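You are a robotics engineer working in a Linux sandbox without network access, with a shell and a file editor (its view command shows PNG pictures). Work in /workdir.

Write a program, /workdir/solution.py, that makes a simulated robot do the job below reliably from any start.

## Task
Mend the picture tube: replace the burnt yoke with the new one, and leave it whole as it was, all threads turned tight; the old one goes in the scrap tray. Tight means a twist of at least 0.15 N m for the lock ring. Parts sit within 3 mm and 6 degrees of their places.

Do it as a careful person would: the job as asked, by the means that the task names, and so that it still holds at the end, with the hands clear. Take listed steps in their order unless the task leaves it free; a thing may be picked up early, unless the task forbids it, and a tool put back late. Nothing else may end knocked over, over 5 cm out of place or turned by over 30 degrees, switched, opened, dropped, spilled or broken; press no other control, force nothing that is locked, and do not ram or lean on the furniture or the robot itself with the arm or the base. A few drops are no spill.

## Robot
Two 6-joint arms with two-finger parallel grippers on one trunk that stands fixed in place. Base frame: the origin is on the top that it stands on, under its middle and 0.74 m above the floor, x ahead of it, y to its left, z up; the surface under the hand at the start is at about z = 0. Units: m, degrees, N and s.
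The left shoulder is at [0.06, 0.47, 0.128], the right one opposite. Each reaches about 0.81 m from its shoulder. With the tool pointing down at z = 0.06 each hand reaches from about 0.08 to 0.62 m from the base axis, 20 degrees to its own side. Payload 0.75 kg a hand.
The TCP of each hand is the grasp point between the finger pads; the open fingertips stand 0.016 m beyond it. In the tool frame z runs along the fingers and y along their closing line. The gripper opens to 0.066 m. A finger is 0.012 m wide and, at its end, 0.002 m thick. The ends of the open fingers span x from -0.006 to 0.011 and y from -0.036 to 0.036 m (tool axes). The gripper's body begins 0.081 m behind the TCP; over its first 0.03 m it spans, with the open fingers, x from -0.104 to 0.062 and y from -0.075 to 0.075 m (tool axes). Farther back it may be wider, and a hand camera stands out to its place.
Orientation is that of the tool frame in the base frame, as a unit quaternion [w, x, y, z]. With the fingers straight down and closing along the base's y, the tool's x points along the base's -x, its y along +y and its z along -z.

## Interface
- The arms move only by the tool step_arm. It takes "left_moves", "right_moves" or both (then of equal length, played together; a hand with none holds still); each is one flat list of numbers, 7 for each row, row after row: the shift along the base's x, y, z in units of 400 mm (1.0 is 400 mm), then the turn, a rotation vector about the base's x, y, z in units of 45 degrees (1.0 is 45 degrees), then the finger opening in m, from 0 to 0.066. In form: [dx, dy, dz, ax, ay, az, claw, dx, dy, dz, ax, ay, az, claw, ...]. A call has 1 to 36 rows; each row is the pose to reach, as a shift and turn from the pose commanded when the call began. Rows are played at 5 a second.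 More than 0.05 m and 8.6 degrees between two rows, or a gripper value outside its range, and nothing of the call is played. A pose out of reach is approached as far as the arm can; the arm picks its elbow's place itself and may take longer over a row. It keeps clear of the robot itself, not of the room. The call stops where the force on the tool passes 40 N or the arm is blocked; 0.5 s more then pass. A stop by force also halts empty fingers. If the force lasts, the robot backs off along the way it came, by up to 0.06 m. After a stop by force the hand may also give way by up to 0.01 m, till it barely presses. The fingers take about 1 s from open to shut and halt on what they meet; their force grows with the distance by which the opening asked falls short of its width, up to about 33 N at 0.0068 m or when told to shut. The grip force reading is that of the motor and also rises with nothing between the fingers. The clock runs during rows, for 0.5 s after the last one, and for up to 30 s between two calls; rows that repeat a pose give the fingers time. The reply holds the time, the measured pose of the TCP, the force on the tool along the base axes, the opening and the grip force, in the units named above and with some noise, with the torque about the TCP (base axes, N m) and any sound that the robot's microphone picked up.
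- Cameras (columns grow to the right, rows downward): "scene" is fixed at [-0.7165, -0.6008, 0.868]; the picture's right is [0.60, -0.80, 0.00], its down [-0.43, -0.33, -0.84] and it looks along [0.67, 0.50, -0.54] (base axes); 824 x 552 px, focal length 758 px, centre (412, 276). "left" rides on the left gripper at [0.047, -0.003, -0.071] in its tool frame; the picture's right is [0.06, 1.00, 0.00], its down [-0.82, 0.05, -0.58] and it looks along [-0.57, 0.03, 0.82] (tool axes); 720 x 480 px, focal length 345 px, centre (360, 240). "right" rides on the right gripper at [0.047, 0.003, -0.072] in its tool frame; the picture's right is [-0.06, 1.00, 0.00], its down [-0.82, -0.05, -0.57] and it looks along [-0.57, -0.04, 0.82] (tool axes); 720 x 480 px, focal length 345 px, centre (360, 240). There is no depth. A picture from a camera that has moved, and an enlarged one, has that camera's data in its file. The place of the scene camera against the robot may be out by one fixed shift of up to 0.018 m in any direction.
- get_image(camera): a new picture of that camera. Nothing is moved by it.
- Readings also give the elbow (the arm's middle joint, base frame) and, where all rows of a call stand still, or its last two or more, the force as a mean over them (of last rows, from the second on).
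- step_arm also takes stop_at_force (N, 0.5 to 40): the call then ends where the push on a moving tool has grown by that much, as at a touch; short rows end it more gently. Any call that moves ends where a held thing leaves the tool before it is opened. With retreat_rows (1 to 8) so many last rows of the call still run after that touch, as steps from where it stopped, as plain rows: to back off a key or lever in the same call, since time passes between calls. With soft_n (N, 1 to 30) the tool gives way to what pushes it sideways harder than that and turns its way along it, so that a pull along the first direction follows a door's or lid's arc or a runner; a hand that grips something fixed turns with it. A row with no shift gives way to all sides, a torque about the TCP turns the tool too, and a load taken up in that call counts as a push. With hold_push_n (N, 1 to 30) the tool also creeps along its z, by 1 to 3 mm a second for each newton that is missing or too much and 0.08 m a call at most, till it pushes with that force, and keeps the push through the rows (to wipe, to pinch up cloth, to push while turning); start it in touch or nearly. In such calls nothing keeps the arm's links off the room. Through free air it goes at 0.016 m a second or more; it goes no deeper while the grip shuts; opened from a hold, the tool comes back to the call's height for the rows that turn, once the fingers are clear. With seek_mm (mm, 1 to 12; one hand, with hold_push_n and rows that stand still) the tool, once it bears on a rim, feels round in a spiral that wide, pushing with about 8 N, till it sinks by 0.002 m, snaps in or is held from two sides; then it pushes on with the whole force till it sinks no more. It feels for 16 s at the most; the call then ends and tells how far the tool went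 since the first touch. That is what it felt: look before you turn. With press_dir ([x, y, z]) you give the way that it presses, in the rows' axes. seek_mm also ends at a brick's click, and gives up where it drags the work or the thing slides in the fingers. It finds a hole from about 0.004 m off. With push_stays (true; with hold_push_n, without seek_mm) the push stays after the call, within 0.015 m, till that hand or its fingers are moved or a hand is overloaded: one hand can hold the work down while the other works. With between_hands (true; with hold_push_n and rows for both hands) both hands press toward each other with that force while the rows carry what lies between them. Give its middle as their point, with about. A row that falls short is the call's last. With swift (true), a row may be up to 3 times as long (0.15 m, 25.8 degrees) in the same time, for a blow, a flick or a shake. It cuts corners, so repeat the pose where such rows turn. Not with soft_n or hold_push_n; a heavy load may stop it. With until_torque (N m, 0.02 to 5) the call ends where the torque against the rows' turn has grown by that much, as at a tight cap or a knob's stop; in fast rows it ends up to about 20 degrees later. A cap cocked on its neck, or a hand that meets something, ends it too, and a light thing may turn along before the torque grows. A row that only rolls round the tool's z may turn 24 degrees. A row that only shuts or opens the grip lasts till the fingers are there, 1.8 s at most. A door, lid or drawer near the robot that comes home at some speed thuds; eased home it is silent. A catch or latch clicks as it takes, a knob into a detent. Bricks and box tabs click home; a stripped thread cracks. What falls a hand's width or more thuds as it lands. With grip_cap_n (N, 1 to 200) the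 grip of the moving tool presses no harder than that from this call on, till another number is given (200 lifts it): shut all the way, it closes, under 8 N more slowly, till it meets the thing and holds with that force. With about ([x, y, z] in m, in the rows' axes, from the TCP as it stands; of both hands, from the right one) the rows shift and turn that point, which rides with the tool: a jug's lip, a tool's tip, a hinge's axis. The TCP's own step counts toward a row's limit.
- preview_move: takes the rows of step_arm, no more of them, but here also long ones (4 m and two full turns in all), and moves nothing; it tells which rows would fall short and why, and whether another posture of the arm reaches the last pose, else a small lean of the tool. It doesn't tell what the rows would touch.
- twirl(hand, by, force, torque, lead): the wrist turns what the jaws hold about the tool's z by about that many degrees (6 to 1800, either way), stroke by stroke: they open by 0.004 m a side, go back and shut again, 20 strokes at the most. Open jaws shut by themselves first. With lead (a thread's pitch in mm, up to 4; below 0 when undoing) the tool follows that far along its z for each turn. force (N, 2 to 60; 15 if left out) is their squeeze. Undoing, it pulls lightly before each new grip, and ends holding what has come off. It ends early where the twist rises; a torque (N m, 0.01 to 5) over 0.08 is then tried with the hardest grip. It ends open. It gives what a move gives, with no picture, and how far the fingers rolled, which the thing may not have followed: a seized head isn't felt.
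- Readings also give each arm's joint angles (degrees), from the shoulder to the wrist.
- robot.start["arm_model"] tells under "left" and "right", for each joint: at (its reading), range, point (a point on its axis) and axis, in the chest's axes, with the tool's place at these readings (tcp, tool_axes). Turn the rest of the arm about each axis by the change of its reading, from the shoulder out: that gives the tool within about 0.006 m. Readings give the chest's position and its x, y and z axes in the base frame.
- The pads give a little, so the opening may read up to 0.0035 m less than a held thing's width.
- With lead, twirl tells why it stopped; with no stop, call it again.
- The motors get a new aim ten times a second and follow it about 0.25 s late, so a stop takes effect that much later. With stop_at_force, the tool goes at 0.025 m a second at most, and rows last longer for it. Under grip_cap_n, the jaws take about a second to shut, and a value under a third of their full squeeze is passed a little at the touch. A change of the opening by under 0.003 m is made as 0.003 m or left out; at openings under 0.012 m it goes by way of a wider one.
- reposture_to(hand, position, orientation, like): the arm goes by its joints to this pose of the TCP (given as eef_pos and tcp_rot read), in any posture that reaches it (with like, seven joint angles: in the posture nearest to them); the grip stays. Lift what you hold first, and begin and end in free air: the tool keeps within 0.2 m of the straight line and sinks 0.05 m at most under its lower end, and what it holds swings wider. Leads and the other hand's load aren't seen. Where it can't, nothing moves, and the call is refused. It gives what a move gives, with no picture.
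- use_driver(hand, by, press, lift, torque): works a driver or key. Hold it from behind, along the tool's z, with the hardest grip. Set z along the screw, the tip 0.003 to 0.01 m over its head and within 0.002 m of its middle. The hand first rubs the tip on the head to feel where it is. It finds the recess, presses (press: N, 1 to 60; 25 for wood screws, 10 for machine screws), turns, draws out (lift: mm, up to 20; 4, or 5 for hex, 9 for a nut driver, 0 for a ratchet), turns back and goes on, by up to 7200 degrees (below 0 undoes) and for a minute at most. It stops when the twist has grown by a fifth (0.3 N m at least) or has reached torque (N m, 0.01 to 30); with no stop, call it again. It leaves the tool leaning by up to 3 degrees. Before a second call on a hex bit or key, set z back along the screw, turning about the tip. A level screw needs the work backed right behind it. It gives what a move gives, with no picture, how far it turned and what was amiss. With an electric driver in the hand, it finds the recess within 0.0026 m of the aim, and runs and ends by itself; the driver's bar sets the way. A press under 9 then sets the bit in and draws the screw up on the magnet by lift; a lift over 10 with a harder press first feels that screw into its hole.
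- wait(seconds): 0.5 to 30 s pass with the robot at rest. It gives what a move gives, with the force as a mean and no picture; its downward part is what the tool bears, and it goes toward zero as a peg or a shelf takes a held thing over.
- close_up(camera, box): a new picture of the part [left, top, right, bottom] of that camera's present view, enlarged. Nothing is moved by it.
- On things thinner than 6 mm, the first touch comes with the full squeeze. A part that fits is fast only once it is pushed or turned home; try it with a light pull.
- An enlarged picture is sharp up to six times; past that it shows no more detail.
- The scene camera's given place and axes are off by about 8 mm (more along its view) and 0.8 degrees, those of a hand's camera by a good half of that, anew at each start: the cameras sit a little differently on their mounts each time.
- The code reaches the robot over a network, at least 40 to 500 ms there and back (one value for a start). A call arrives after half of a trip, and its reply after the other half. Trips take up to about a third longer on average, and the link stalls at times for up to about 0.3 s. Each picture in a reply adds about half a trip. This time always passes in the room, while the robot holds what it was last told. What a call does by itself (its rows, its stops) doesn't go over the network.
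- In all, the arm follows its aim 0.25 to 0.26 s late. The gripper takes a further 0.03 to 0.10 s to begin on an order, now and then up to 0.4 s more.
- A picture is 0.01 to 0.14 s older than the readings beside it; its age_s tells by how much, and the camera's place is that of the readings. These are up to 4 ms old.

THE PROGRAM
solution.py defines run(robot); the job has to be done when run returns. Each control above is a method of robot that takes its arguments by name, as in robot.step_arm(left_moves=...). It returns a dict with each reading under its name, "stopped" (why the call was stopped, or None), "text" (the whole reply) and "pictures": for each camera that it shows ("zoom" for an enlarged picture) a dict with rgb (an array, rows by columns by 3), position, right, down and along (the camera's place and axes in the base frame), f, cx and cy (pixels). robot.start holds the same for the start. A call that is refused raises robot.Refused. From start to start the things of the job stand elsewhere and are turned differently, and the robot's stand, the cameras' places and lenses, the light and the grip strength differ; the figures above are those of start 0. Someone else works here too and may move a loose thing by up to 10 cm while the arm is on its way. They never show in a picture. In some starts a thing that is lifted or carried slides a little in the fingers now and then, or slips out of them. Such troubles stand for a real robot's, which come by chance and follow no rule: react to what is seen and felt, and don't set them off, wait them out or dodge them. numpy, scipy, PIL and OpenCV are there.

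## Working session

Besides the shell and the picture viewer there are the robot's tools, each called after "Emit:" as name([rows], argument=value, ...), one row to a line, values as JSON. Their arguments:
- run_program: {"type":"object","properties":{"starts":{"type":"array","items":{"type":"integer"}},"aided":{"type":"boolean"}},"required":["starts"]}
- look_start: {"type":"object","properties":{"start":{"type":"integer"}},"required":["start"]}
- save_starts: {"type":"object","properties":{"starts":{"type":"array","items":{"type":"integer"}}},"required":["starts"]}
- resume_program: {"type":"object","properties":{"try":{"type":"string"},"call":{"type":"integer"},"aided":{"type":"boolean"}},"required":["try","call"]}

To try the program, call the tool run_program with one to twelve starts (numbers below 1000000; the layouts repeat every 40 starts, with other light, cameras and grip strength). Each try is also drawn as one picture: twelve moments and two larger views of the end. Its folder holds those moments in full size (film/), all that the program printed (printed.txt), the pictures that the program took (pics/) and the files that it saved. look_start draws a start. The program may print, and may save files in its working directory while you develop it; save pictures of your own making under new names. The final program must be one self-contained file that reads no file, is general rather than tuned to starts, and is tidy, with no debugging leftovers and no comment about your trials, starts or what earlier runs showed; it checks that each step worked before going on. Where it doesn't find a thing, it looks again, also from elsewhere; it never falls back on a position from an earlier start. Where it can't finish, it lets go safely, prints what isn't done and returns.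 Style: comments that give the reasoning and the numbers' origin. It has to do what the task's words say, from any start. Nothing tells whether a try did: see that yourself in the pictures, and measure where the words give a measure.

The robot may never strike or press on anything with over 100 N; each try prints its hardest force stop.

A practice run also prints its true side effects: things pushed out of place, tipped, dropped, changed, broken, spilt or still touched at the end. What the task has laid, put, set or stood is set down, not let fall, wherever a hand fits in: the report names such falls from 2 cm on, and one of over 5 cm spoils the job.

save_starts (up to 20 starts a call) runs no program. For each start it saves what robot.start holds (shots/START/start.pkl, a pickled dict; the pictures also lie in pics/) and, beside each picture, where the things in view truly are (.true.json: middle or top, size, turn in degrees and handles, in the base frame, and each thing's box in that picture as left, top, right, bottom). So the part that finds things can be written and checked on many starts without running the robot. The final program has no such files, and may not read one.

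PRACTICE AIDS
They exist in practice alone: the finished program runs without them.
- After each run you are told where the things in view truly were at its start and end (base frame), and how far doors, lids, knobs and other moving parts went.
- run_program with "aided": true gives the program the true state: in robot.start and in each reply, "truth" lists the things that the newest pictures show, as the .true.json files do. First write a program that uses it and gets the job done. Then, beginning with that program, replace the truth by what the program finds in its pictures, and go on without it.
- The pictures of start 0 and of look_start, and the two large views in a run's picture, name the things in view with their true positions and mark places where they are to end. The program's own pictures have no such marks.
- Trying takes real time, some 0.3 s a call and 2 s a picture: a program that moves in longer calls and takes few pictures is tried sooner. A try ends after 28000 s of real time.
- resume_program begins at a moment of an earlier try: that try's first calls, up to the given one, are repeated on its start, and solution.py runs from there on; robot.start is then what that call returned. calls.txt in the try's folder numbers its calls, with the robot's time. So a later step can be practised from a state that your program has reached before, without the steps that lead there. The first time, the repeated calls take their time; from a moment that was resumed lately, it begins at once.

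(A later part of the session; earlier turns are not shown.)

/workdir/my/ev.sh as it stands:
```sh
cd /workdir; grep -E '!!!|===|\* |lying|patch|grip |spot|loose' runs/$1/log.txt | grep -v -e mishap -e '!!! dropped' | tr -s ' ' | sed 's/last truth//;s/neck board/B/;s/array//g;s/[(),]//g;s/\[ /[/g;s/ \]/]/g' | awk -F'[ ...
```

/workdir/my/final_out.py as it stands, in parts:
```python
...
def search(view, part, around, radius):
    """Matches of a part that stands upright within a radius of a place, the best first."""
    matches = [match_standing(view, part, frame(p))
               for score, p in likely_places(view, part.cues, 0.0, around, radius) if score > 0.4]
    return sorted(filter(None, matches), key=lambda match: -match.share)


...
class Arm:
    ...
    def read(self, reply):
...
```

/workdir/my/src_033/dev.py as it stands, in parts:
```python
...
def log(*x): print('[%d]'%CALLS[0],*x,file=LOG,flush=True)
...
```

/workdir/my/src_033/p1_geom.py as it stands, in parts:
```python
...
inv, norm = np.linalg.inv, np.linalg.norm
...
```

View /workdir/runs/033_start85/film.png

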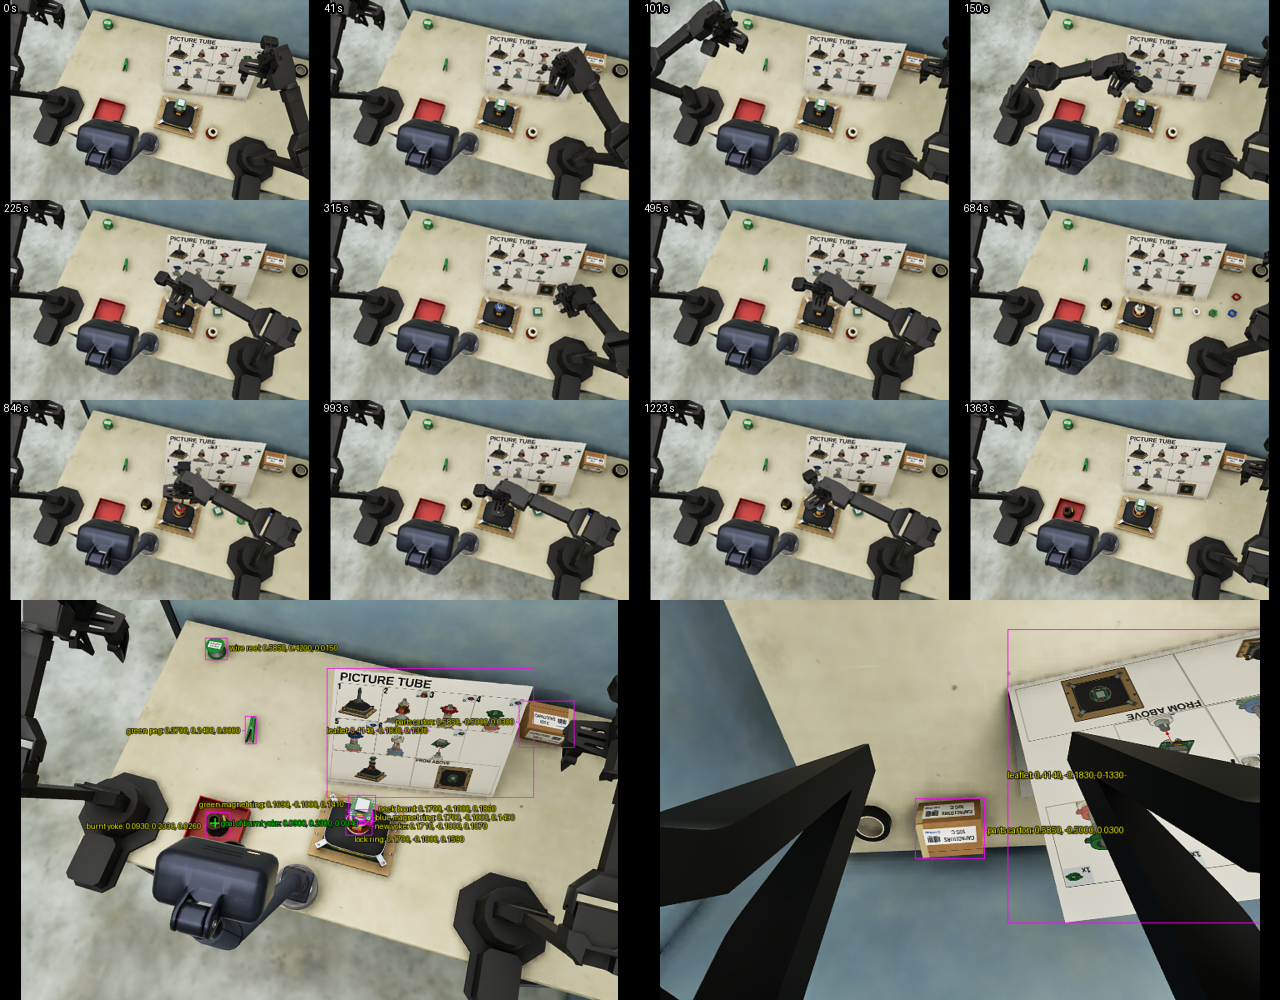

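```bash
cd /workdir; python3 - <<'EOF'
import re,numpy as np
L=open('runs/033_start85/log.txt').read().split('\n')
for l in L:
    m=re.search(r'follow.* miss \[(.*?)\] lag.* F \[(.*)\]',l)
    if m:
        miss=np.array(m[1].split(),float); F=np.array(m[2].split(),float)
        if np.abs(miss).max()>0.9 or np.linalg.norm(F[:2])>8: print(l[:170])
    elif '===' in l or '!!!' in l or 'spot' in l: print(l[:100])
EOF
```

```text
[26]       follow 52 [ 1 -1  1 -1 -1 -1] miss [-0.14 -0.75  0.34  0.11 -0.25  0.08] lag [ 0.08 -1.38 -0.31 -0.    0.05 -0.16] F [4.1 7.9 4.4]
[29]       follow 24 [ 1 -1  1  1 -1  1] miss [ 0.21  0.1   0.28  0.05 -0.49  0.03] lag [ 0.   -1.79 -0.12 -0.03 -0.09  0.29] F [2.2 8.3 3.2]
[32]       follow 24 [ 1 -1  1  1 -1  1] miss [ 0.16 -0.51  0.01 -0.01  0.22 -0.22] lag [ 0.12 -1.74  0.03 -0.   -0.36  0.3 ] F [2.2 7.9 3.3]
[35]       follow 20 [-1 -1  1 -1 -1 -1] miss [-0.25  0.19  0.06  0.05 -0.25 -0.21] lag [-0.07 -2.02  0.04  0.05 -0.23 -0.12] F [2.3 8.2 5.8]
[61]       follow 30 [ 1  1  1 -1 -1 -1] miss [ 0.12 -0.6  -1.07 -0.26  0.46 -0.2 ] lag [ 0.    0.04 -0.02  0.   -0.07 -0.14] F [ 1.5 -8.6  4.3]
[64]       follow 7 [-1 -1  1 -1 -1 -1] miss [-0.19 -0.92 -0.18  0.11  0.09  0.16] lag [-0.07 -1.3  -0.61 -0.14  0.18 -0.25] F [  2.3 -15.4   7. ]
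[67]       follow 7 [-1 -1  1  1 -1 -1] miss [-0.14 -0.97  1.36  0.1  -0.58 -0.12] lag [-0.18 -1.8  -0.71 -0.02  0.23 -0.17] F [-0.2 -0.6 -2.3]
[70]       follow 7 [ 1 -1  1  1 -1  1] miss [ 0.11  0.04 -0.08  0.09  0.21 -0.02] lag [ 0.07 -2.34  0.04  0.04 -0.09  0.26] F [  1.6 -13.    7.5]
[73]       follow 25 [-1 -1  1  0  1 -1] miss [ 0.19  1.27 -0.1   0.07 -0.02  0.34] lag [-0.25 -2.31  0.    0.    0.25 -0.23] F [ 5.8 -0.3  4.8]
[73] === off neck board right
[77]       follow 26 [ 1 -1  1  0 -1  1] miss [ 0.2  -0.35 -0.36  0.04  0.17  0.14] lag [ 0.07 -1.6   0.2  -0.12 -0.24  0.13] F [2.9 7.6 2.9]
[85]     spot ['244 -284 c0.04']
[101] === off lock ring right
[103]       follow 28 [ 1 -1  1  1 -1  1] miss [-0.26 -0.41  0.19  0.09 -0.07 -0.33] lag [ 0.23 -1.69  0.01 -0.02 -0.12  0.28] F [2.1 8.7 3.1]
[138]       follow 2 [-1 -1  1  1 -1  1] miss [-0.03  0.11 -0.16  0.09  0.24 -0.1 ] lag [-0.09 -1.94 -0.15  0.07 -0.19  0.23] F [1.9 8.3 1.4]
[146]     spot ['272 -372 c0.13']
[162] === off blue ring right
[165]       follow 47 [ 1 -1  1 -1 -1 -1] miss [-0.22 -0.58  0.27  0.15  0.25  0.45] lag [ 0.17 -1.75 -0.01 -0.13 -0.16 -0.2 ] F [2.7 8.4 2.8]
[179]     spot ['312 -544 c0.00']
[194] === off green ring right
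[197]       follow 47 [ 1 -1  1  1 -1 -1] miss [ 0.07 -0.45 -0.28 -0.06  0.54 -0.12] lag [ 0.2  -1.71  0.13  0.03 -0.32  0.31] F [3.6 8.5 3.4]
[203]       follow 2 [ 0 -1  1  1  0  0] miss [ 0.24 -0.11  0.05 -0.    0.01  0.03] lag [-0.22 -2.13  0.13 -0.01 -0.17  0.09] F [2.8 7.9 0.6]
[204]       follow 2 [ 1 -1  0  0  0  0] miss [-0.15  0.34 -0.33  0.11  0.15 -0.38] lag [ 0.18 -2.19  0.18 -0.01 -0.16  0.12] F [3.3 7.5 0.3]
[207]       follow 2 [ 1 -1  1  0  1 -1] miss [ 0.06  0.02 -0.11 -0.11 -0.16  0.04] lag [ 0.1  -2.    0.16  0.05  0.14 -0.05] F [2.6 7.8 0.3]
[213]     spot ['288 -452 c0.00']
[229] === off red ring right
[232]       follow 44 [ 1 -1  1 -1 -1 -1] miss [-0.29 -0.55  0.11  0.09  0.29  0.01] lag [ 0.13 -1.71  0.01 -0.08 -0.11 -0.07] F [1.8 8.2 3.5]
[245]     spot ['404 -556 c0.04']
[261] === off burnt yoke right
[264]       follow 46 [ 1 -1  1  1 -1 -1] miss [-0.13 -0.04  0.32 -0.04 -0.02 -0.06] lag [ 0.13 -2.11 -0.04  0.05 -0.14 -0.07] F [2.7 7.9 4.1]
[281]       follow 5 [ 0  1 -1  1  1  0] miss [ 0.19  0.11 -0.48 -0.23  0.43  0.05] lag [-0.11 -0.02 -0.98  0.27  0.19 -0.15] F [-3.  -7.7 -5.7]
[282]     spot ['192 64 c0.00']
[284]       follow 15 [ 1 -1  1 -1 -1  1] miss [ 0.06 -0.74 -0.64 -0.    0.08 -0.18] lag [ 0.06 -2.08  0.01 -0.05  0.02  0.21] F [ 4.4 15.1 -0.9]
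[286]       follow 5 [ 1 -1  1 -1 -1  1] miss [ 0.08 -1.13  0.87  0.02 -0.46  0.13] lag [ 0.09 -2.49 -0.35 -0.05  0.06  0.11] F [ 4.  14.9 -0.5]
[287]       follow 5 [ 1 -1  1  0 -1  1] miss [ 0.02 -0.5   0.5   0.01 -0.46  0.19] lag [ 0.13 -3.11  0.13 -0.02 -0.19  0.19] F [ 3.6 13.3 -0.7]
[288]       follow 2 [ 0 -1  1  0 -1  1] miss [-0.02  0.48 -0.93  0.14  0.72 -0.18] lag [ 0.15 -3.39  0.41 -0.02 -0.44  0.29] F [ 2.7 11.2 -3. ]
[289]       follow 2 [ 0  1 -1  1  1 -1] miss [-0.14 -0.58  0.29 -0.11 -0.2  -0.12] lag [ 0.13 -0.02 -0.69 -0.03  0.08 -0.24] F [ -3.7 -13.3  -1.9]
[290]       follow 2 [-1 -1  1 -1 -1 -1] miss [-0.06 -0.28  1.15 -0.07 -0.96  0.09] lag [-0.06 -2.49 -0.35 -0.05  0.06 -0.3 ] F [ 2.5  9.8 -2. ]
[291]       follow 2 [ 0 -1  1  0 -1  1] miss [-0.04  0.44 -0.34 -0.09  0.58  0.03] lag [-0.12 -2.65  0.28 -0.11 -0.47  0.11] F [ 3.1 12.6  2.9]
[292]       follow 2 [ 0  1 -1 -1  1  0] miss [ 0.06  0.17  0.15 -0.08  0.1  -0.13] lag [-0.15 -0.34 -0.53 -0.08 -0.03  0.14] F [-2.  -7.9  4.4]
[295]       follow 4 [ 0 -1 -1  0  1  0] miss [ 0.05 -0.04 -0.93 -0.02  0.56  0.01] lag [-0.01 -2.49 -0.69 -0.04  0.08 -0.09] F [-0.3  0.1 -4.7]
[296] === on new yoke right
[310]       follow 2 [ 0 -1  1  1  1  1] miss [ 0.31  1.56 -0.12 -0.16 -0.43  0.32] lag [-0.39 -2.52  0.09  0.22  0.39 -0.25] F [ 3.2  4.6 -1. ]
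[319]       follow 2 [-1 -1  1  0 -1  0] miss [ 0.1  -0.49 -0.    0.06 -0.08 -0.17] lag [-0.38 -1.67 -0.08 -0.06 -0.14  0.16] F [2.2 8.2 1.7]
[320]       follow 2 [ 1 -1  0  0 -1 -1] miss [-0.01 -0.22 -0.11  0.16  0.22  0.09] lag [ 0.13 -1.94 -0.08  0.   -0.18 -0.25] F [3.3 7.5 1.5]
[322]       follow 2 [ 0 -1  1  0 -1  0] miss [ 0.05  0.02 -0.26 -0.19  0.23  0.13] lag [ 0.1  -2.12 -0.08  0.03 -0.06  0.23] F [2.3 8.2 2. ]
[325]       follow 2 [ 0  0  1  1 -1  1] miss [-0.08  0.05 -0.34  0.05  0.18 -0.3 ] lag [ 0.16 -1.97 -0.13  0.01 -0.06  0.32] F [2.1 8.  1.8]
[328]       follow 2 [ 0 -1  1  0 -1  1] miss [-0.1  -0.11  0.07  0.16 -0.08  0.13] lag [ 0.19 -2.11 -0.32 -0.1  -0.04  0.16] F [3.  8.  1.2]
[343]       follow 2 [ 0  1 -1  1  1 -1] miss [-0.05  0.32  0.08  0.18 -0.06  0.14] lag [ 0.18 -0.08 -0.96  0.11  0.1  -0.25] F [ -2.4 -10.8   1.7]
[348] === on red ring right
[384] === on green ring right
[395] !!! the green ring slipped out of the fingers
[401] === track green ring
[403]       follow 32 [-1  1  1 -1 -1 -1] miss [ 0.88  0.01  0.1  -0.19  0.05  1.46] lag [-0.3   0.02  0.08  0.09 -0.09 -0.7 ] F [0.7 0.4 3.5]
[408] === on green ring right
[421] !!! the green ring slipped out of the fingers
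[427] === track green ring
[429]       follow 9 [ 1 -1  1 -1 -1  1] miss [-0.58 -0.48 -0.42 -0.12  0.39 -0.38] lag [ 0.19 -1.4   0.24  0.13 -0.41 -0.08] F [3.2 8.2 2.9]
[452] === on green ring right
[460]       follow 2 [-1 -1  1  1 -1 -1] miss [-0.51  0.63 -0.25  0.31  0.43 -0.91] lag [ 0.16 -1.68  0.22  0.02 -0.39  0.14] F [ 4.6  3.1 -1.1]
[463]     spot ['152 -272 c0.00']
[478] === on green ring right
[512] === on blue ring right
[526]       follow 2 [-1 -1  1  1 -1 -1] miss [-0.19 -0.19  0.02  0.05 -0.42 -0.02] lag [-0.11 -1.71  0.24  0.05 -0.09 -0.24] F [1.7 8.4 2.3]
[541] === on lock ring right
[638] === on neck board right
[656]       follow 2 [-1 -1  1  1 -1 -1] miss [ 0.09 -0.4   0.39  0.01 -0.64  0.  ] lag [-0.26 -1.89 -0.06  0.12  0.11 -0.09] F [1.7 8.9 2.3]
[657]       follow 2 [ 1 -1  1  0 -1  0] miss [-0.06  0.19 -0.23  0.04  0.12  0.02] lag [ 0.23 -2.1   0.16  0.13 -0.24 -0.08] F [3.  7.5 2.7]
[659]       follow 2 [-1 -1  1 -1 -1  0] miss [-0.02  0.07 -0.26  0.03  0.27  0.11] lag [-0.21 -2.    0.17 -0.04 -0.29 -0.07] F [3.  7.8 2.7]
[668]       follow 4 [-1  1  1  1 -1 -1] miss [-0.05  1.2   0.46  0.04 -0.21 -0.01] lag [-0.21 -0.03  0.03  0.13 -0.17 -0.09] F [-1.1 -0.1 24.6]
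[669]       follow 5 [ 0  1  1  0 -1  0] miss [ 0.05  1.38  0.59 -0.14 -0.34  0.11] lag [-0.26 -0.03  0.03  0.17 -0.17 -0.1 ] F [ 0.2 -3.2 25.4]
[670]       follow 5 [ 0  1  1 -1 -1  1] miss [ 0.12  1.39  0.97 -0.25 -0.77  0.07] lag [-0.21 -0.03  0.03 -0.04 -0.17  0.28] F [-2.2 -4.1 25.2]
[671]       follow 6 [ 1  1  1 -1 -1  0] miss [-0.04  1.61  0.93  0.06 -0.72 -0.34] lag [ 0.2  -0.03  0.03 -0.04 -0.17  0.35] F [ 0.1 -2.8 30.6]
[676] === on burnt yoke left
[685]       follow 2 [-1  1 -1  0 -1  1] miss [ 0.1   0.23  0.03 -0.14  0.25 -0.04] lag [-0.15 -0.23 -0.85 -0.08 -0.36  0.31] F [-3.3  7.5 -0.3]
```

```bash
cd /workdir; W=200 bash my/ev.sh 033_start81 250 340 | cut -c1-170 | head -40; W=200 bash my/ev.sh 033_start81 560 700 | cut -c1-170 | head -40; ls runs/033_start85; cat runs/033_start81/printed.txt
```

```text
[250] grip burnt yoke cost 0.02 w 38 heading 36
[254] * gripped burnt yoke [172.4 -100. 85.2] -83.6 w 41.1 | 
[264] spot ['188 64 c0.00']
[266] !!! the burnt yoke slipped out of the fingers
[272] === track burnt yoke
[279] lying burnt yoke 0.44 0.42 [2 0 25 0 0] [0 1 0 0 24] tilt 101 [207. -17. 26.]
[300] patch 0.93 0.93 [192. 151. 4.]
[310] lying burnt yoke 0.70 0.75 [22 6 10 1 23] [24 6 8 2 19] tilt 101 [187. 182. 27.]
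[310] * tracked burnt yoke [175.3 200.8 30.7] 32.0 T101 w 66.0 | 
[310] === on new yoke right
[312] grip new yoke cost 0.54 w 38 heading 60
[315] loose new yoke '1.00' [34 0 27 60 60 60] [0.6 0.2 1.  -0.2 -0.4 144.3]
[315] grip new yoke cost 0.34 w 38 heading -126
[319] loose new yoke '0.98' [31 0 33 59 60 60] [-1.1 -0.7 0.  0.1 0.3 -0.7]
[322] loose new yoke '0.79' [39 0 34 25 56 60] [0.1 0.1 0.1 0.1 0.5 0.3]
[323] * gripped new yoke [47.3 -125.9 1.1] 113.9 w 41.1 | 
[331] * over neck new yoke [173. -99.7 188.8] -89.8 T0 w 40.9 | 
[560] grip burnt yoke cost 2.68 w 37 heading -59 LEAN 0 tilt 101
[563] lying burnt yoke 0.67 [0 6 9 4 36] [0.5 0.1 2.6 1. 0.5 0.2]
[565] lying burnt yoke 0.61 [0 4 7 6 64] [0.3 -0.7 -2.2 0.3 -0. -0.2]
[568] * gripped burnt yoke [176.2 200.2 31.1] 32.4 T102 w 41.8 | 
[572] loose scrap tray '1.00' [57] [-3.8 -2.9 -0.3 0.1 -0.  -0.9]
[582] * set down burnt yoke [110.2 235.2 28.2] -74.0 T56 w 66.0 | 
[582] === track burnt yoke
[589] lying burnt yoke 0.49 0.26 [0 6 1 0 24] [7 3 7 3 7] tilt 119 [82. 242. 27.]
[611] patch 0.93 0.93 [68. 247. 4.]
[619] lying burnt yoke 0.76 0.62 [0 23 3 0 30] [27 4 8 9 18] tilt 100 [70. 246. 28.]
[619] * tracked burnt yoke [91.3 245. 31.9] -92.0 T100 w 66.0 | 
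L.pkl
S.pkl
T.pkl
calls.txt
film
film.png
log.txt
pics
printed.txt
solution.py
Trying again: the blue ring slipped out of the fingers.
Trying again: the burnt yoke slipped out of the fingers.
The picture tube is mended.
```

```bash
cd /workdir; ls runs/033_start85/film; python3 - <<'EOF'
import cv2,glob,numpy as np
F=sorted(glob.glob('runs/033_start85/film/*.png'))
ims=[cv2.imread(f,0).astype(np.float32) for f in F]
print([i.shape for i in ims][:2])
h,w=ims[0].shape
box=lambda im: im[int(.17*h):int(.26*h),int(.53*w):int(.66*w)]
for f,i in zip(F,ims):
    if i.shape==ims[0].shape: print(f[-14:],np.round(cv2.phaseCorrelate(box(ims[0]).copy(),box(i).copy())[0],2))
EOF
sed -n '395p;421p;440p;452p;462p;545p;557p;640p' runs/033_start85/calls.txt | cut -c1-100
```

```text
00_0s.png
01_41s.png
02_101s.png
03_150s.png
04_225s.png
05_315s.png
06_495s.png
07_684s.png
08_846s.png
09_993s.png
10_1223s.png
11_1363s.png
[(400, 640), (400, 640)]
film/00_0s.png [0. 0.]
ilm/01_41s.png [-0.05 -0.2 ]
lm/02_101s.png [-0.06 -0.19]
lm/03_150s.png [-0.06 -0.21]
lm/04_225s.png [-0.07 -0.19]
lm/05_315s.png [-0.06 -0.19]
lm/06_495s.png [-0.06 -0.19]
lm/07_684s.png [-0.06 -0.2 ]
lm/08_846s.png [-0.31 -0.31]
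lm/09_993s.png [-0.3  -0.31]
m/10_1223s.png [-0.3  -0.32]
m/11_1363s.png [-0.32 -0.29]
395 760.8 s step_arm
421 824.3 s step_arm
440 855.7 s reposture_to
452 894.8 s get_image
462 918.3 s step_arm
545 1065.0 s get_image
557 1090.6 s step_arm
640 1237.5 s step_arm
```

```bash
cd /workdir; for r in runs/030_* runs/032_* runs/033_*; do echo "$r $(grep -h '\* tight' $r/log.txt | sed 's/.*\] \(-\?[0-9.]*\) w.*/\1/' | tr '\n' ' ') | $(grep -h 'top lock ring' $r/log.txt | tail -1 | cut -c1-90)"; done; cat src/x8.py
```

```text
runs/030_start59 [493]   * tight lock ring [177.7 -96.1 155.4] -115.0 T0 w 32.9 | last truth  | [498]     top lock ring ('1.00', array([60,  1]), array([ -0.4,  -0.1,   1.1,   0. ,  -0. 
runs/030_start60 [560]   * tight lock ring [ 180.6 -103.9  153.9] -98.5 T0 w 33.0 | last truth  | [565]     top lock ring ('0.98', array([60,  1]), array([-0.6, -0.1,  1.2, -0. , -0. ,  4.
runs/030_start61 [536]   * tight lock ring [ 171.6 -100.7  154.1] -91.3 T0 w 33.2 | last truth  | [541]     top lock ring ('0.98', array([60,  0]), array([-0.3, -0.1,  0.6,  0. ,  0. ,  6.
runs/030_start63 [615]   * tight lock ring [164.7 -95.1 155.3] -99.0 T0 w 32.9 | last truth  | [620]     top lock ring ('1.00', array([60,  0]), array([ 0.2, -0.1, -0.3, -0. , -0. ,  3.
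runs/030_start65 -113.9  | [509]     top lock ring ('1.00', array([59,  1]), array([-0. , -0.1, -0.2,  0. , -0. , -8.
runs/030_start68 -95.5  | [563]     top lock ring ('0.98', array([60,  1]), array([-0.4, -0.1,  0.9,  0. , -0. ,  3.
runs/030_start70 [525]   * tight lock ring [156.5 -96.  154.9] -115.1 T0 w 32.8 | last truth  | [530]     top lock ring ('1.00', array([60,  0]), array([ -0.4,  -0.1,   1.4,  -0. ,  -0. 
runs/030_start73 [533]   * tight lock ring [173.4 -95.8 153.7] -113.7 T0 w 32.9 | last truth  | [538]     top lock ring ('0.95', array([59,  0]), array([-0.3, -0.1,  0.9,  0. , -0. , -7.
runs/030_start74 [553]   * tight lock ring [ 167.  -100.2  153.7] -116.7 T0 w 32.8 | last truth  | [558]     top lock ring ('1.00', array([60,  0]), array([  0. ,  -0.1,   0.2,   0. ,  -0. 
runs/030_start76 68.2  | [525]     top lock ring ('1.00', array([57, 12]), array([-0.8,  0.3,  1.1,  0. , -0. , -7.
runs/030_start77 [515]   * tight lock ring [162.4 -95.8 155.1] -112.3 T0 w 33.0 | last truth  | [520]     top lock ring ('1.00', array([59,  2]), array([-0.5, -0.1,  0.9,  0. , -0. , -8.
runs/030_start79 [553]   * tight lock ring [169.  -99.4 154.6] -113.5 T0 w 32.9 | last truth  | [558]     top lock ring ('0.97', array([57,  0]), array([-0.2, -0. ,  0.3,  0. ,  0. , -8.
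runs/032_start42  | [106]     top lock ring ('0.98', array([58,  0]), array([-0. , -0.5,  1.4,  0. ,  0. ,  0.
runs/032_start52 -101.2  | [499]     top lock ring ('0.95', array([56,  2]), array([-0.5, -0.1,  0.5, -0. ,  0. ,  1.
runs/032_start55 66.2  | [562]     top lock ring ('0.98', array([57,  4]), array([-0.8,  0.3,  1.8,  0. ,  0. , -8.
runs/032_start56 [542]   * tight lock ring [ 183.5 -103.8  154.4] -113.5 T0 w 32.9 | last truth  | [547]     top lock ring ('1.00', array([60,  0]), array([ 0.1, -0.1,  0.1,  0. , -0. , -8.
runs/032_start58 [552]   * tight lock ring [ 173.4 -102.   155.3] -94.4 T0 w 32.9 | last truth  | [557]     top lock ring ('1.00', array([60,  3]), array([-0.7,  0.2,  1.5, -0. , -0. ,  5.
runs/032_start62 [539]   * tight lock ring [135.   -2.6 154.6] 23.6 T0 w 32.8 | last truth  | [544]     top lock ring ('1.00', array([57, 10]), array([-0.6, -0.3,  0.4,  0. ,  0. ,  7.
runs/032_start66 [519]   * tight lock ring [163.7 -97.  154.6] -157.8 T0 w 32.8 | last truth  | [524]     top lock ring ('1.00', array([60,  0]), array([ 0.1, -0.2,  0.2, -0. ,  0. ,  5.
runs/032_start69 -114.9  | [544]     top lock ring ('1.00', array([60,  1]), array([-0.6, -0.1,  1.5, -0. , -0. , -8.
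runs/032_start71 -122.1  | [694]     top lock ring ('1.00', array([60,  0]), array([-0.2, -0.1,  1. , -0. , -0. ,  9.
runs/032_start72 [516]   * tight lock ring [ 172.4 -101.4  155.3] -93.9 T0 w 33.3 | last truth  | [521]     top lock ring ('0.95', array([58,  0]), array([-0.5, -0.2,  0.8, -0. ,  0. ,  4.
runs/032_start75 [500]   * tight lock ring [ 184.6 -108.8  155.6] -115.0 T0 w 32.9 | last truth  | [505]     top lock ring ('0.97', array([59,  1]), array([-0.6,  0.1,  1.4,  0. , -0. , -7.
runs/032_start78 [516]   * tight lock ring [ 170.8 -104.4  154.7] -113.9 T0 w 32.9 | last truth  | [521]     top lock ring ('0.98', array([60,  5]), array([-0.7, -0. ,  1.5,  0. , -0. , -9.
runs/033_start81 [521]   * tight lock ring [172.  -99.5 154.7] -98.2 T0 w 32.8 | last truth  | [526]     top lock ring ('1.00', array([59,  2]), array([-0.7,  0. ,  1.8, -0. , -0. ,  4.
runs/033_start83 [517]   * tight lock ring [ 182.8 -107.5  154.2] -94.6 T0 w 33.6 | last truth  | [522]     top lock ring ('0.98', array([60,  1]), array([-0.6, -0.1,  1.5,  0. , -0. ,  2.
runs/033_start84 -98.8  | [529]     top lock ring ('1.00', array([59,  1]), array([-0.5, -0.1,  1.6, -0. , -0. ,  2.
runs/033_start85 [632]   * tight lock ring [ 173.8 -101.9  154.9] -116.6 T0 w 32.6 | last truth  | [637]     top lock ring ('1.00', array([60,  2]), array([ -0.6,  -0.1,   1.3,   0. ,  -0. 
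runs/033_start86 [510]   * tight lock ring [170.5 -97.2 153.8] -98.5 T0 w 32.8 | last truth  | [515]     top lock ring ('1.00', array([57,  0]), array([-0.1, -0.1,  0.5, -0. ,  0. ,  5.
runs/033_start87 [491]   * tight lock ring [161.3 -98.7 154.4] -105.8 T0 w 33.6 | last truth  | [496]     top lock ring ('0.98', array([57,  1]), array([-0.1, -0.1,  0.2,  0. , -0. , -7.
runs/033_start88 [549]   * tight lock ring [ 185.4 -108.3  154.4] -118.2 T0 w 32.8 | last truth  | [554]     top lock ring ('0.98', array([60,  0]), array([-0.3, -0.1,  0.5,  0. , -0. , -9.
runs/033_start89 [545]   * tight lock ring [ 173.3 -101.3  154.4] -107.6 T1 w 32.9 | last truth  | [550]     top lock ring ('0.94', array([58,  2]), array([-0.7,  0. ,  1.6,  0. , -0. , -2.
runs/033_start90 [535]   * tight lock ring [173.8 -99.1 154.3] -113.5 T0 w 32.8 | last truth  | [540]     top lock ring ('1.00', array([60,  0]), array([ 0.1, -0.1, -0. ,  0. , -0. , -8.
runs/033_start91 [506]   * tight lock ring [ 169.4 -101.4  154.4] -115.2 T0 w 32.6 | last truth  | [511]     top lock ring ('1.00', array([60,  0]), array([ 0.1, -0.2, -0.1, -0. , -0. , -8.
runs/033_start93 [625]   * tight lock ring [ 176.2 -108.4  154.6] -86.8 T0 w 32.8 | last truth  | [630]     top lock ring ('1.00', array([60,  1]), array([ 0. , -0.1, -0.2,  0. , -0. , -9.
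runs/033_start94 [517]   * tight lock ring [ 174.5 -100.1  154.8] -96.6 T0 w 32.9 | last truth  | [522]     top lock ring ('0.98', array([60,  2]), array([-0.4,  0. ,  0.8,  0. , -0. ,  5.

# ---- how the thread takes
import os
MAX_CALLS=640; MOST_STEPS=100; V=[os.urandom(1)[0]%4]; FIRST=[False]
def true_yaw(arm):
    arm.look(); return next((t['yaw'] for t in SPY[0].truth or [] if t['name']=='lock ring' and 'centre' in t),None)
_spin=Arm.spin
def spin(self,deg,row_deg=20,**o):
    if deg==-STROKE and FIRST[0]:
        FIRST[0]=False; v=V[0]%4
        if v==1: _spin(self,-30,2); deg+=30
        if v==2: self.pause(); self.pause()
        if v==3: _spin(self,-16,1); deg+=16
        if v==0: _spin(self,-36,4); deg+=36
    return _spin(self,deg,row_deg,**o)
Arm.spin=spin
_tighten=Job.tighten
def tighten(self,arm,pose):
    V[0]+=1; FIRST[0]=True; a=true_yaw(arm); _tighten(self,arm,pose); b=true_yaw(arm)
    log('RESULT',V[0]%4,a,b,None if a is None or b is None else wrap(b-a)); print('RESULT',V[0]%4,a,b)
Job.tighten=tighten
_step=Job.step
def step(self):
    if self.lost is not None or self.arm.load or self.stack[-1] is BOARD: return _step(self)
    self.part=LOCK_RING; arm=self.use(self.worker)
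    if self.stack[-1] is LOCK_RING: self.take_from_tube(arm,LOCK_RING)
    else: self.take_from_table(arm,LOCK_RING)
    self.fit(arm)
Job.step=step
Job.undone=lambda self:['x']
```

```bash
cd /workdir; for r in runs/031_*; do echo $r; grep -h 'RESULT\|twists' $r/log.txt | cut -c1-120; done
```

```text
runs/031_start0
[216]     twists [0.   0.31 0.35]
[219] RESULT 0 -121.0 -143.0 -22.0
[334]     twists [0.   0.29 0.29 0.33]
[337] RESULT 1 -150.0 -157.0 -7.0
[456]     twists [0.   0.28 0.34]
[459] RESULT 2 -154.0 -161.0 -7.0
[586]     twists [0.   0.27 0.28 0.28 0.34]
[589] RESULT 3 -151.0 -158.0 -7.0
runs/031_start1
[210]     twists [0.   0.37 0.39]
[213] RESULT 1 -91.0 -116.0 -25.0
[328]     twists [0.   0.22 0.23 0.24 0.32 0.34]
[331] RESULT 2 -120.0 -129.0 -9.0
[439]     twists [0.   0.29 0.36]
[442] RESULT 3 -125.0 -147.0 -22.0
[556]     twists [0.   0.19 0.23 0.28 0.32]
[559] RESULT 0 -150.0 -157.0 -7.0
runs/031_start22
[215]     twists [0.   0.31 0.31]
[218] RESULT 3 88.0 64.0 -24.0
[336]     twists [0.   0.34 0.39]
[339] RESULT 0 58.0 34.0 -24.0
[453]     twists [0.   0.31 0.35]
[456] RESULT 1 30.0 7.0 -23.0
[580]     twists [0.   0.37 0.39]
[583] RESULT 2 -1.0 -26.0 -25.0
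runs/031_start36
[217]     twists [0.   0.13 0.14 0.16 0.19 0.22 0.23 0.36 0.4 ]
[220] RESULT 0 86.0 40.0 -46.0
[348]     twists [0.   0.44 0.52]
[351] RESULT 1 30.0 69.0 39.0
[469]     twists [0.   0.34 0.4 ]
[472] RESULT 2 44.0 18.0 -26.0
[593]     twists [0.   0.16 0.2  0.23 0.26 0.27 0.33]
[596] RESULT 3 0.0 -64.0 -64.0
runs/031_start8
[219]     twists [0.   0.36 0.35]
[222] RESULT 3 -93.0 -117.0 -24.0
[346]     twists [0.   0.29 0.24 0.17 0.31 0.35]
[349] RESULT 0 -123.0 -146.0 -23.0
[469]     twists [0.   0.33 0.45]
[472] RESULT 1 -156.0 -178.0 -22.0
[594]     twists [0.   0.32 0.37]
[597] RESULT 2 179.0 154.0 -25.0
```

```bash
cd /workdir; for r in runs/031_start0 runs/031_start1 runs/031_start8; do echo $r; grep -h 'RESULT\|\* tight\|\* fitted lock\|stroke' $r/log.txt | cut -c1-170 | tail -24; done; echo; grep -h '\* tight\|\* fitted lock\|stroke\|gripped lock\|top lock' runs/033_start86/log.txt runs/033_start90/log.txt | cut -c1-150
```

```text
runs/031_start0
[375]     stroke [  0.3  -0.3 156.1  -0.5   1.  171.9] F [-1.1 -0.6  1.5] M [-0.44 -0.22 -0.04]
[389]     stroke [  0.9   0.6 159.    0.2  -0.3 111.7] F [ 0.8  4.2 -0.1] M [-0.16  0.05 -0.04]
[410]   * fitted lock ring [ 167.6 -100.5  152.9] -90.1 w 65.7 | last truth [0.17, -0.1] 0.157 -154.0 0
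[423]     stroke [  0.5  -0.2 153.3   0.2  -0.2  57.8] F [-2.6 -5.2  3.2] M [ 0.34 -0.32  0.02]
[431]     stroke [  0.4   0.1 154.2  -0.6  -1.  118.4] F [1.2 7.8 3.7] M [-0.12 -0.31  0.04]
[440]     stroke [  0.5  -0.2 153.4  -0.5  -0.6 179.5] F [-3.1 -4.4  3.4] M [ 0.24 -0.3   0.01]
[449]     stroke [  0.7   0.6 154.    0.6  -0.3 -11.7] F [-0.2 -1.   0.7] M [ 0.    0.14 -0.27]
[456]   * tight lock ring [ 167.7 -100.8  155.1] -104.6 T0 w 33.5 | last truth [0.17, -0.1] 0.153 -161.0 0
[459] RESULT 2 -154.0 -161.0 -7.0
[474]     stroke [  0.1  -0.  156.   -0.2   0.1 -70.9] F [-0.9 -3.7  5.2] M [ 0.06  0.03 -0.05]
[483]     stroke [  -0.2   -0.3  155.8   -0.2   -0.3 -131.1] F [-1.1 -2.7  2.3] M [-0.38 -0.21 -0.03]
[495]     stroke [ -0.2  -0.1 156.5   0.4  -0.3 168.7] F [ 1.1  0.2 -2.3] M [-0.12  0.06 -0.05]
[506]     stroke [  0.5  -0.3 156.2  -0.1   0.3 108.1] F [-2.3 -3.3 -1.1] M [ 0.02 -0.02  0.  ]
[528]   * fitted lock ring [ 167.9 -100.7  152.9] -90.0 w 65.8 | last truth [0.17, -0.1] 0.157 -151.0 0
[540]     stroke [  0.5  -0.4 153.5  -0.2  -0.1  59.5] F [-0.3 -4.7  4.1] M [0.02 0.02 0.03]
[553]     stroke [  0.4  -0.3 153.8  -0.1  -0.7 119.7] F [-0.1  0.7  6.3] M [ 0.04 -0.21  0.03]
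[567]     stroke [   0.4   -0.3  153.5    0.1    0.4 -179.6] F [-3.8 -5.6  3.1] M [ 0.34 -0.35  0.02]
[577]     stroke [  0.6   0.2 154.2   0.5  -0.5  -9.6] F [0.7 0.8 1.1] M [-0.04  0.06 -0.19]
[586]   * tight lock ring [ 167.9 -100.8  155.1] -106.0 T0 w 33.3 | last truth [0.17, -0.1] 0.153 -158.0 0
[589] RESULT 3 -151.0 -158.0 -7.0
[604]     stroke [  0.3  -0.4 155.9  -0.4  -0.7 -68. ] F [-1.8 -3.  -2. ] M [-0.46 -0.27  0.  ]
[613]     stroke [   0.1   -0.3  156.5   -0.2    0.2 -127.9] F [-2.   1.5 -5.7] M [-0.13 -0.17 -0.04]
[623]     stroke [  0.5  -0.3 156.2  -0.2   0.7 171.9] F [-1.7 -4.1  2.2] M [-0.41 -0.3  -0.02]
[632]     stroke [  0.1   0.3 157.4   0.3   0.1 111.7] F [-0.9 -2.6 -3.7] M [ 0.16 -0.09  0.  ]
runs/031_start1
[395]   * fitted lock ring [ 172.3 -100.5  153.2] -89.9 w 65.8 | last truth [0.17, -0.1] 0.157 -125.0 0
[407]     stroke [ -0.2   0.  153.6  -0.1   0.2  56.4] F [0.6 0.8 9.8] M [-0.3   0.29  0.05]
[415]     stroke [ -0.4   0.1 153.6  -0.1  -0.4 117.4] F [-0.8 -2.4  6.1] M [-0.11 -0.01  0.01]
[424]     stroke [ -0.2   0.2 153.2  -0.3  -0.2 178.3] F [-0.4  2.2  8.3] M [-0.21  0.03 -0.01]
[432]     stroke [ -0.5   0.  154.   -0.1   0.5 -26.8] F [-1.1 -0.5 -0.7] M [-0.01 -0.1  -0.26]
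[439]   * tight lock ring [ 172.  -100.7  155.3] -119.0 T0 w 33.8 | last truth [0.17, -0.1] 0.153 -147.0 0
[442] RESULT 3 -125.0 -147.0 -22.0
[456]     stroke [ -0.2  -0.1 156.2  -0.3   0.  -59.1] F [ 0.  -3.7  5.3] M [-0.32 -0.11 -0.03]
[465]     stroke [  -0.1   -0.1  156.2    0.     0.  -119.7] F [ 0.8 -0.2 -7. ] M [ 0.18  0.18 -0.06]
[475]     stroke [ -0.2  -0.2 156.1  -0.1   0.6 179.8] F [-2.  -2.9  0.5] M [-0.23 -0.17 -0.02]
[484]     stroke [ -0.    0.1 157.5  -0.4  -0.1 119.9] F [ 2.3  4.1 -0.6] M [-0.18  0.01 -0.01]
[506]   * fitted lock ring [ 172.2 -100.3  153.2] -89.8 w 65.8 | last truth [0.17, -0.1] 0.157 -150.0 0
[518]     stroke [ -0.4   0.4 153.6   0.4  -0.4  60.5] F [-0.3 -0.5  6.5] M [-0.32  0.08  0.03]
[527]     stroke [ -0.4   0.2 153.3  -0.2  -0.  121.1] F [ 0.  -2.   9.3] M [-0.15  0.02  0.01]
[536]     stroke [  -0.4    0.1  153.7   -0.1    0.2 -177.9] F [-1.1 -0.3  9.9] M [-0.15 -0.11  0.04]
[547]     stroke [ -0.8  -1.1 154.   -0.   -0.1  -3.3] F [-1.1 -2.6  0.3] M [ 0.1  -0.16 -0.17]
[556]   * tight lock ring [ 172.2 -100.   155.2] -99.2 w 33.8 | last truth [0.17, -0.1] 0.153 -157.0 0
[559] RESULT 0 -150.0 -157.0 -7.0
[575]     stroke [ -0.1  -0.2 156.3  -0.4   0.2 -66.7] F [-3.9 -6.5 -0.1] M [-0.23 -0.21 -0.06]
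[584]     stroke [   0.1   -0.3  155.7   -0.3   -0.6 -126.5] F [-1.  -6.1 -2.3] M [-0.08  0.01 -0.02]
[593]     stroke [  0.3  -0.1 156.    0.2  -0.1 173.3] F [-1.5 -0.9 -6.8] M [ 0.1  -0.08 -0.01]
[604]     stroke [  0.3   0.3 156.2  -0.    0.4 113. ] F [-1.6 -2.2  0.4] M [-0.19  0.05  0.01]
[626]   * fitted lock ring [ 172.  -100.4  153.3] -89.8 w 65.8 | last truth [0.17, -0.1] 0.157 -152.0 0
[638]     stroke [ -0.2   0.4 153.6   0.4  -0.   58.3] F [ 2.1  2.9 10.3] M [-0.21  0.24  0.05]
runs/031_start8
[372]     stroke [  -0.5   -0.3  156.7   -0.1   -0.2 -117.2] F [ -1.9  -0.2 -16. ] M [ 0.37 -0.05 -0.05]
[381]     stroke [  -0.6   -0.3  156.1   -0.5   -1.2 -177.2] F [-2.5 -4.9  0.1] M [-0.21 -0.22 -0.02]
[392]     stroke [ -0.2  -0.3 156.4   0.2   0.5 122.3] F [ 0.3 -1.7  0.2] M [-0.07  0.03  0.  ]
[417]   * fitted lock ring [ 184.8 -109.   153.3] -92.2 w 65.7 | last truth [0.17, -0.1] 0.157 -156.0 0
[429]     stroke [ -0.4  -0.1 153.4   0.1   0.2  55.6] F [ 0.4 -1.5  5. ] M [-0.06  0.26  0.01]
[437]     stroke [ -0.4   0.1 153.3   0.1   0.3 116.1] F [-0.6 -4.   5.8] M [-0.13  0.37  0.06]
[446]     stroke [ -0.2   0.2 153.3   0.   -0.2 176.9] F [-0.7 -3.3  4.7] M [-0.14  0.2   0.06]
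[458]     stroke [ -0.2  -0.3 153.8   0.2  -0.1 -27.4] F [-0.3 -0.4 -0.1] M [ 0.26  0.09 -0.3 ]
[469]   * tight lock ring [ 184.4 -108.9  155.2] -122.0 T0 w 33.8 | last truth [0.17, -0.1] 0.153 -178.0 0
[472] RESULT 1 -156.0 -178.0 -22.0
[489]     stroke [  0.1  -0.1 156.4   0.2   0.2 -58.8] F [1.7 0.5 0. ] M [ 0.47  0.3  -0.09]
[500]     stroke [  -0.1   -0.1  156.1   -0.5   -0.1 -119.2] F [-1.3 -3.9  6.4] M [ 0.18  0.01 -0.06]
[509]     stroke [  -0.3    0.3  156.5   -0.3    0.4 -180. ] F [ 1.3  0.  -6.6] M [ 0.45  0.26 -0.05]
[519]     stroke [ -0.    0.2 155.7   0.3  -0.1 120.2] F [-0.8 -2.8  1.1] M [ 0.07  0.05 -0.07]
[542]   * fitted lock ring [ 184.5 -109.3  153.4] -92.3 w 65.7 | last truth [0.17, -0.1] 0.157 179.0 0
[556]     stroke [ -0.6   0.4 152.7   0.3  -0.3  59.9] F [-1.5 -1.1  4.1] M [-0.02 -0.34  0.08]
[565]     stroke [ -0.7   0.3 153.1   0.2  -0.7 121. ] F [0.9 0.  4.6] M [-0.28 -0.01  0.04]
[574]     stroke [  -0.6    0.4  153.4   -0.2    0.8 -178.3] F [-0.6  0.1 13.6] M [-0.27  0.03  0.07]
[587]     stroke [ -0.6   0.4 153.7   0.8   0.2 -27.4] F [-0.6 -2.6 -0.2] M [ 0.1   0.08 -0.34]
[594]   * tight lock ring [ 184.4 -109.2  155.2] -121.7 T0 w 33.8 | last truth [0.17, -0.1] 0.153 154.0 0
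[597] RESULT 2 179.0 154.0 -25.0
[612]     stroke [ -0.8  -0.4 156.   -0.5   0.2 -57. ] F [-2.1 -2.5  2.2] M [-0.06 -0.02 -0.01]
[623]     stroke [  -0.6   -0.2  156.    -0.1   -0.1 -116.9] F [-1.9 -3.   1.7] M [ 0.13 -0.09 -0.04]
[633]     stroke [  -0.8   -0.1  156.    -0.2   -1.  -177.3] F [-1.3 -0.6  7.5] M [-0.18 -0.04 -0.02]

[103]     top lock ring ('1.00', array([58,  0]), array([ 0.1, -0.3,  0.5, -0. , -0. ,  0.1]))
[109]   * gripped lock ring [170.  -96.9 154.3] -89.3 w 33.8 | last truth
[112]     stroke [  0.5  -0.2 156.4   0.1   0.2 -60.8] F [ 1.3  3.1 -5.1] M [-0.14 -0.03 -0.05]
[118]   * gripped lock ring [170.  -96.9 154.3] -149.9 w 33.8 | last truth
[121]     stroke [   0.6   -0.1  155.8   -0.1   -0.5 -121.2] F [-1.6 -3.2  0.9] M [-0.3  -0.24 -0.01]
[128]   * gripped lock ring [170.  -96.9 154.3] 149.7 w 33.8 | last truth
[131]     stroke [  0.4   0.1 156.4  -0.2   0.3 178.3] F [-0.4 -0.5 -8.6] M [-0.14 -0.23  0.  ]
[138]   * gripped lock ring [170.  -96.9 154.3] 89.3 w 33.8 | last truth
[141]     stroke [  0.8   0.  155.8  -0.7   0.5 118.2] F [-1.  -1.8 -0.4] M [-0.16 -0.04  0.03]
[440]   * gripped lock ring [ 311.9 -536.3    2.4] 103.7 w 33.8 | last truth
[464]   * fitted lock ring [169.8 -97.2 150.8] -89.4 w 65.8 | last truth
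[467]     top lock ring ('0.98', array([59,  0]), array([ 0.1, -0. ,  3.6, -0. , -0. , -0.3]))
[471]   * gripped lock ring [169.6 -96.8 153.8] -89.9 w 33.8 | last truth
[474]     stroke [  1.1  -0.6 153.5   0.   -0.2  60.5] F [ 0.8 -0.6 10. ] M [-0.12 -0.1   0.  ]
[480]   * gripped lock ring [169.6 -96.8 153.8] -29.2 w 33.8 | last truth
[483]     stroke [  0.9  -0.4 153.9   0.5  -0.7 121.5] F [ 2.   6.7 -1.2] M [-0.1  -0.22  0.  ]
[489]   * gripped lock ring [169.6 -96.8 153.8] 31.9 w 33.5 | last truth
[492]     stroke [   0.9   -0.   153.5    0.1    0.2 -177.7] F [0.5 0.2 2.6] M [-0.22  0.18  0.04]
[498]   * gripped lock ring [169.6 -96.8 153.8] 92.7 w 33.4 | last truth
[501]     stroke [  1.    0.1 154.3   0.6  -0.1  -6.5] F [ 0.1 -0.1  1. ] M [ 0.06  0.12 -0.23]
[508]   * gripped lock ring [169.6 -96.8 153.8] -96.2 w 32.8 | last truth
[510]   * tight lock ring [170.5 -97.2 153.8] -98.5 T0 w 32.8 | last truth
[515]     top lock ring ('1.00', array([57,  0]), array([-0.1, -0.1,  0.5, -0. ,  0. ,  5.4]))
[104]     top lock ring ('0.98', array([59,  0]), array([ 0.1,  0. , -0. ,  0. , -0. , -0.2]))
[109]   * gripped lock ring [174.2 -98.8 155.5] -89.8 w 33.9 | last truth
[112]     stroke [  0.    0.  156.7  -0.2  -0.2 -61.1] F [ 1.   3.7 -6.8] M [-0.09 -0.09 -0.03]
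[118]   * gripped lock ring [174.2 -98.8 155.5] -150.1 w 33.9 | last truth
[121]     stroke [  -0.    -0.1  156.3   -0.4    0.  -121.5] F [  0.2   3.8 -12.8] M [-0.09 -0.03 -0.01]
[131]   * gripped lock ring [174.2 -98.8 155.5] 149.6 w 33.9 | last truth
[134]     stroke [ -0.4  -0.2 155.9  -0.    1.1 178.3] F [-1.4 -0.6  2.6] M [-0.05  0.01 -0.07]
[141]   * gripped lock ring [174.2 -98.8 155.5] 89.7 w 33.9 | last truth
[144]     stroke [ -0.6  -0.5 158.2  -0.2   0.1 118.3] F [ 0.7  3.4 -0.6] M [-0.02 -0.04 -0.03]
[453]   * gripped lock ring [ 308.2 -548.5    0.7] 116.8 w 33.9 | last truth
[474]   * fitted lock ring [174.  -98.2 153. ] -89.6 w 65.8 | last truth
[477]     top lock ring ('1.00', array([60,  0]), array([ 0.2, -0.2,  4. , -0. , -0. ,  0.2]))
[484]   * gripped lock ring [174.1 -98.4 154.5] -89.3 w 33.9 | last truth
[487]     stroke [ -0.1  -0.5 153.9   0.2  -0.2  60.5] F [ 2.   5.4 -2.2] M [-0.2   0.12  0.06]
[495]   * gripped lock ring [174.1 -98.4 154.5] -29.0 w 33.9 | last truth
[498]     stroke [ -0.2  -0.1 153.6   0.6   0.  120.9] F [ 0.2 -3.6  7.9] M [ 0.14 -0.13  0.  ]
[504]   * gripped lock ring [174.1 -98.4 154.5] 31.4 w 33.9 | last truth
[507]     stroke [  -0.1   -0.4  153.5    0.     0.1 -178.5] F [ 0.6 -0.5 10.7] M [-0.24  0.17  0.03]
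[515]   * gripped lock ring [174.1 -98.4 154.5] 92.0 w 33.9 | last truth
[518]     stroke [  1.1   0.2 153.8  -0.3  -0.1 -11.6] F [ 0.8  3.3 -5.2] M [-0.03 -0.28 -0.12]
[528]   * gripped lock ring [174.1 -98.4 154.5] -101.2 w 33.3 | last truth
[535]   * tight lock ring [173.8 -99.1 154.3] -113.5 T0 w 32.8 | last truth
[540]     top lock ring ('1.00', array([60,  0]), array([ 0.1, -0.1, -0. ,  0. , -0. , -8.7]))
```

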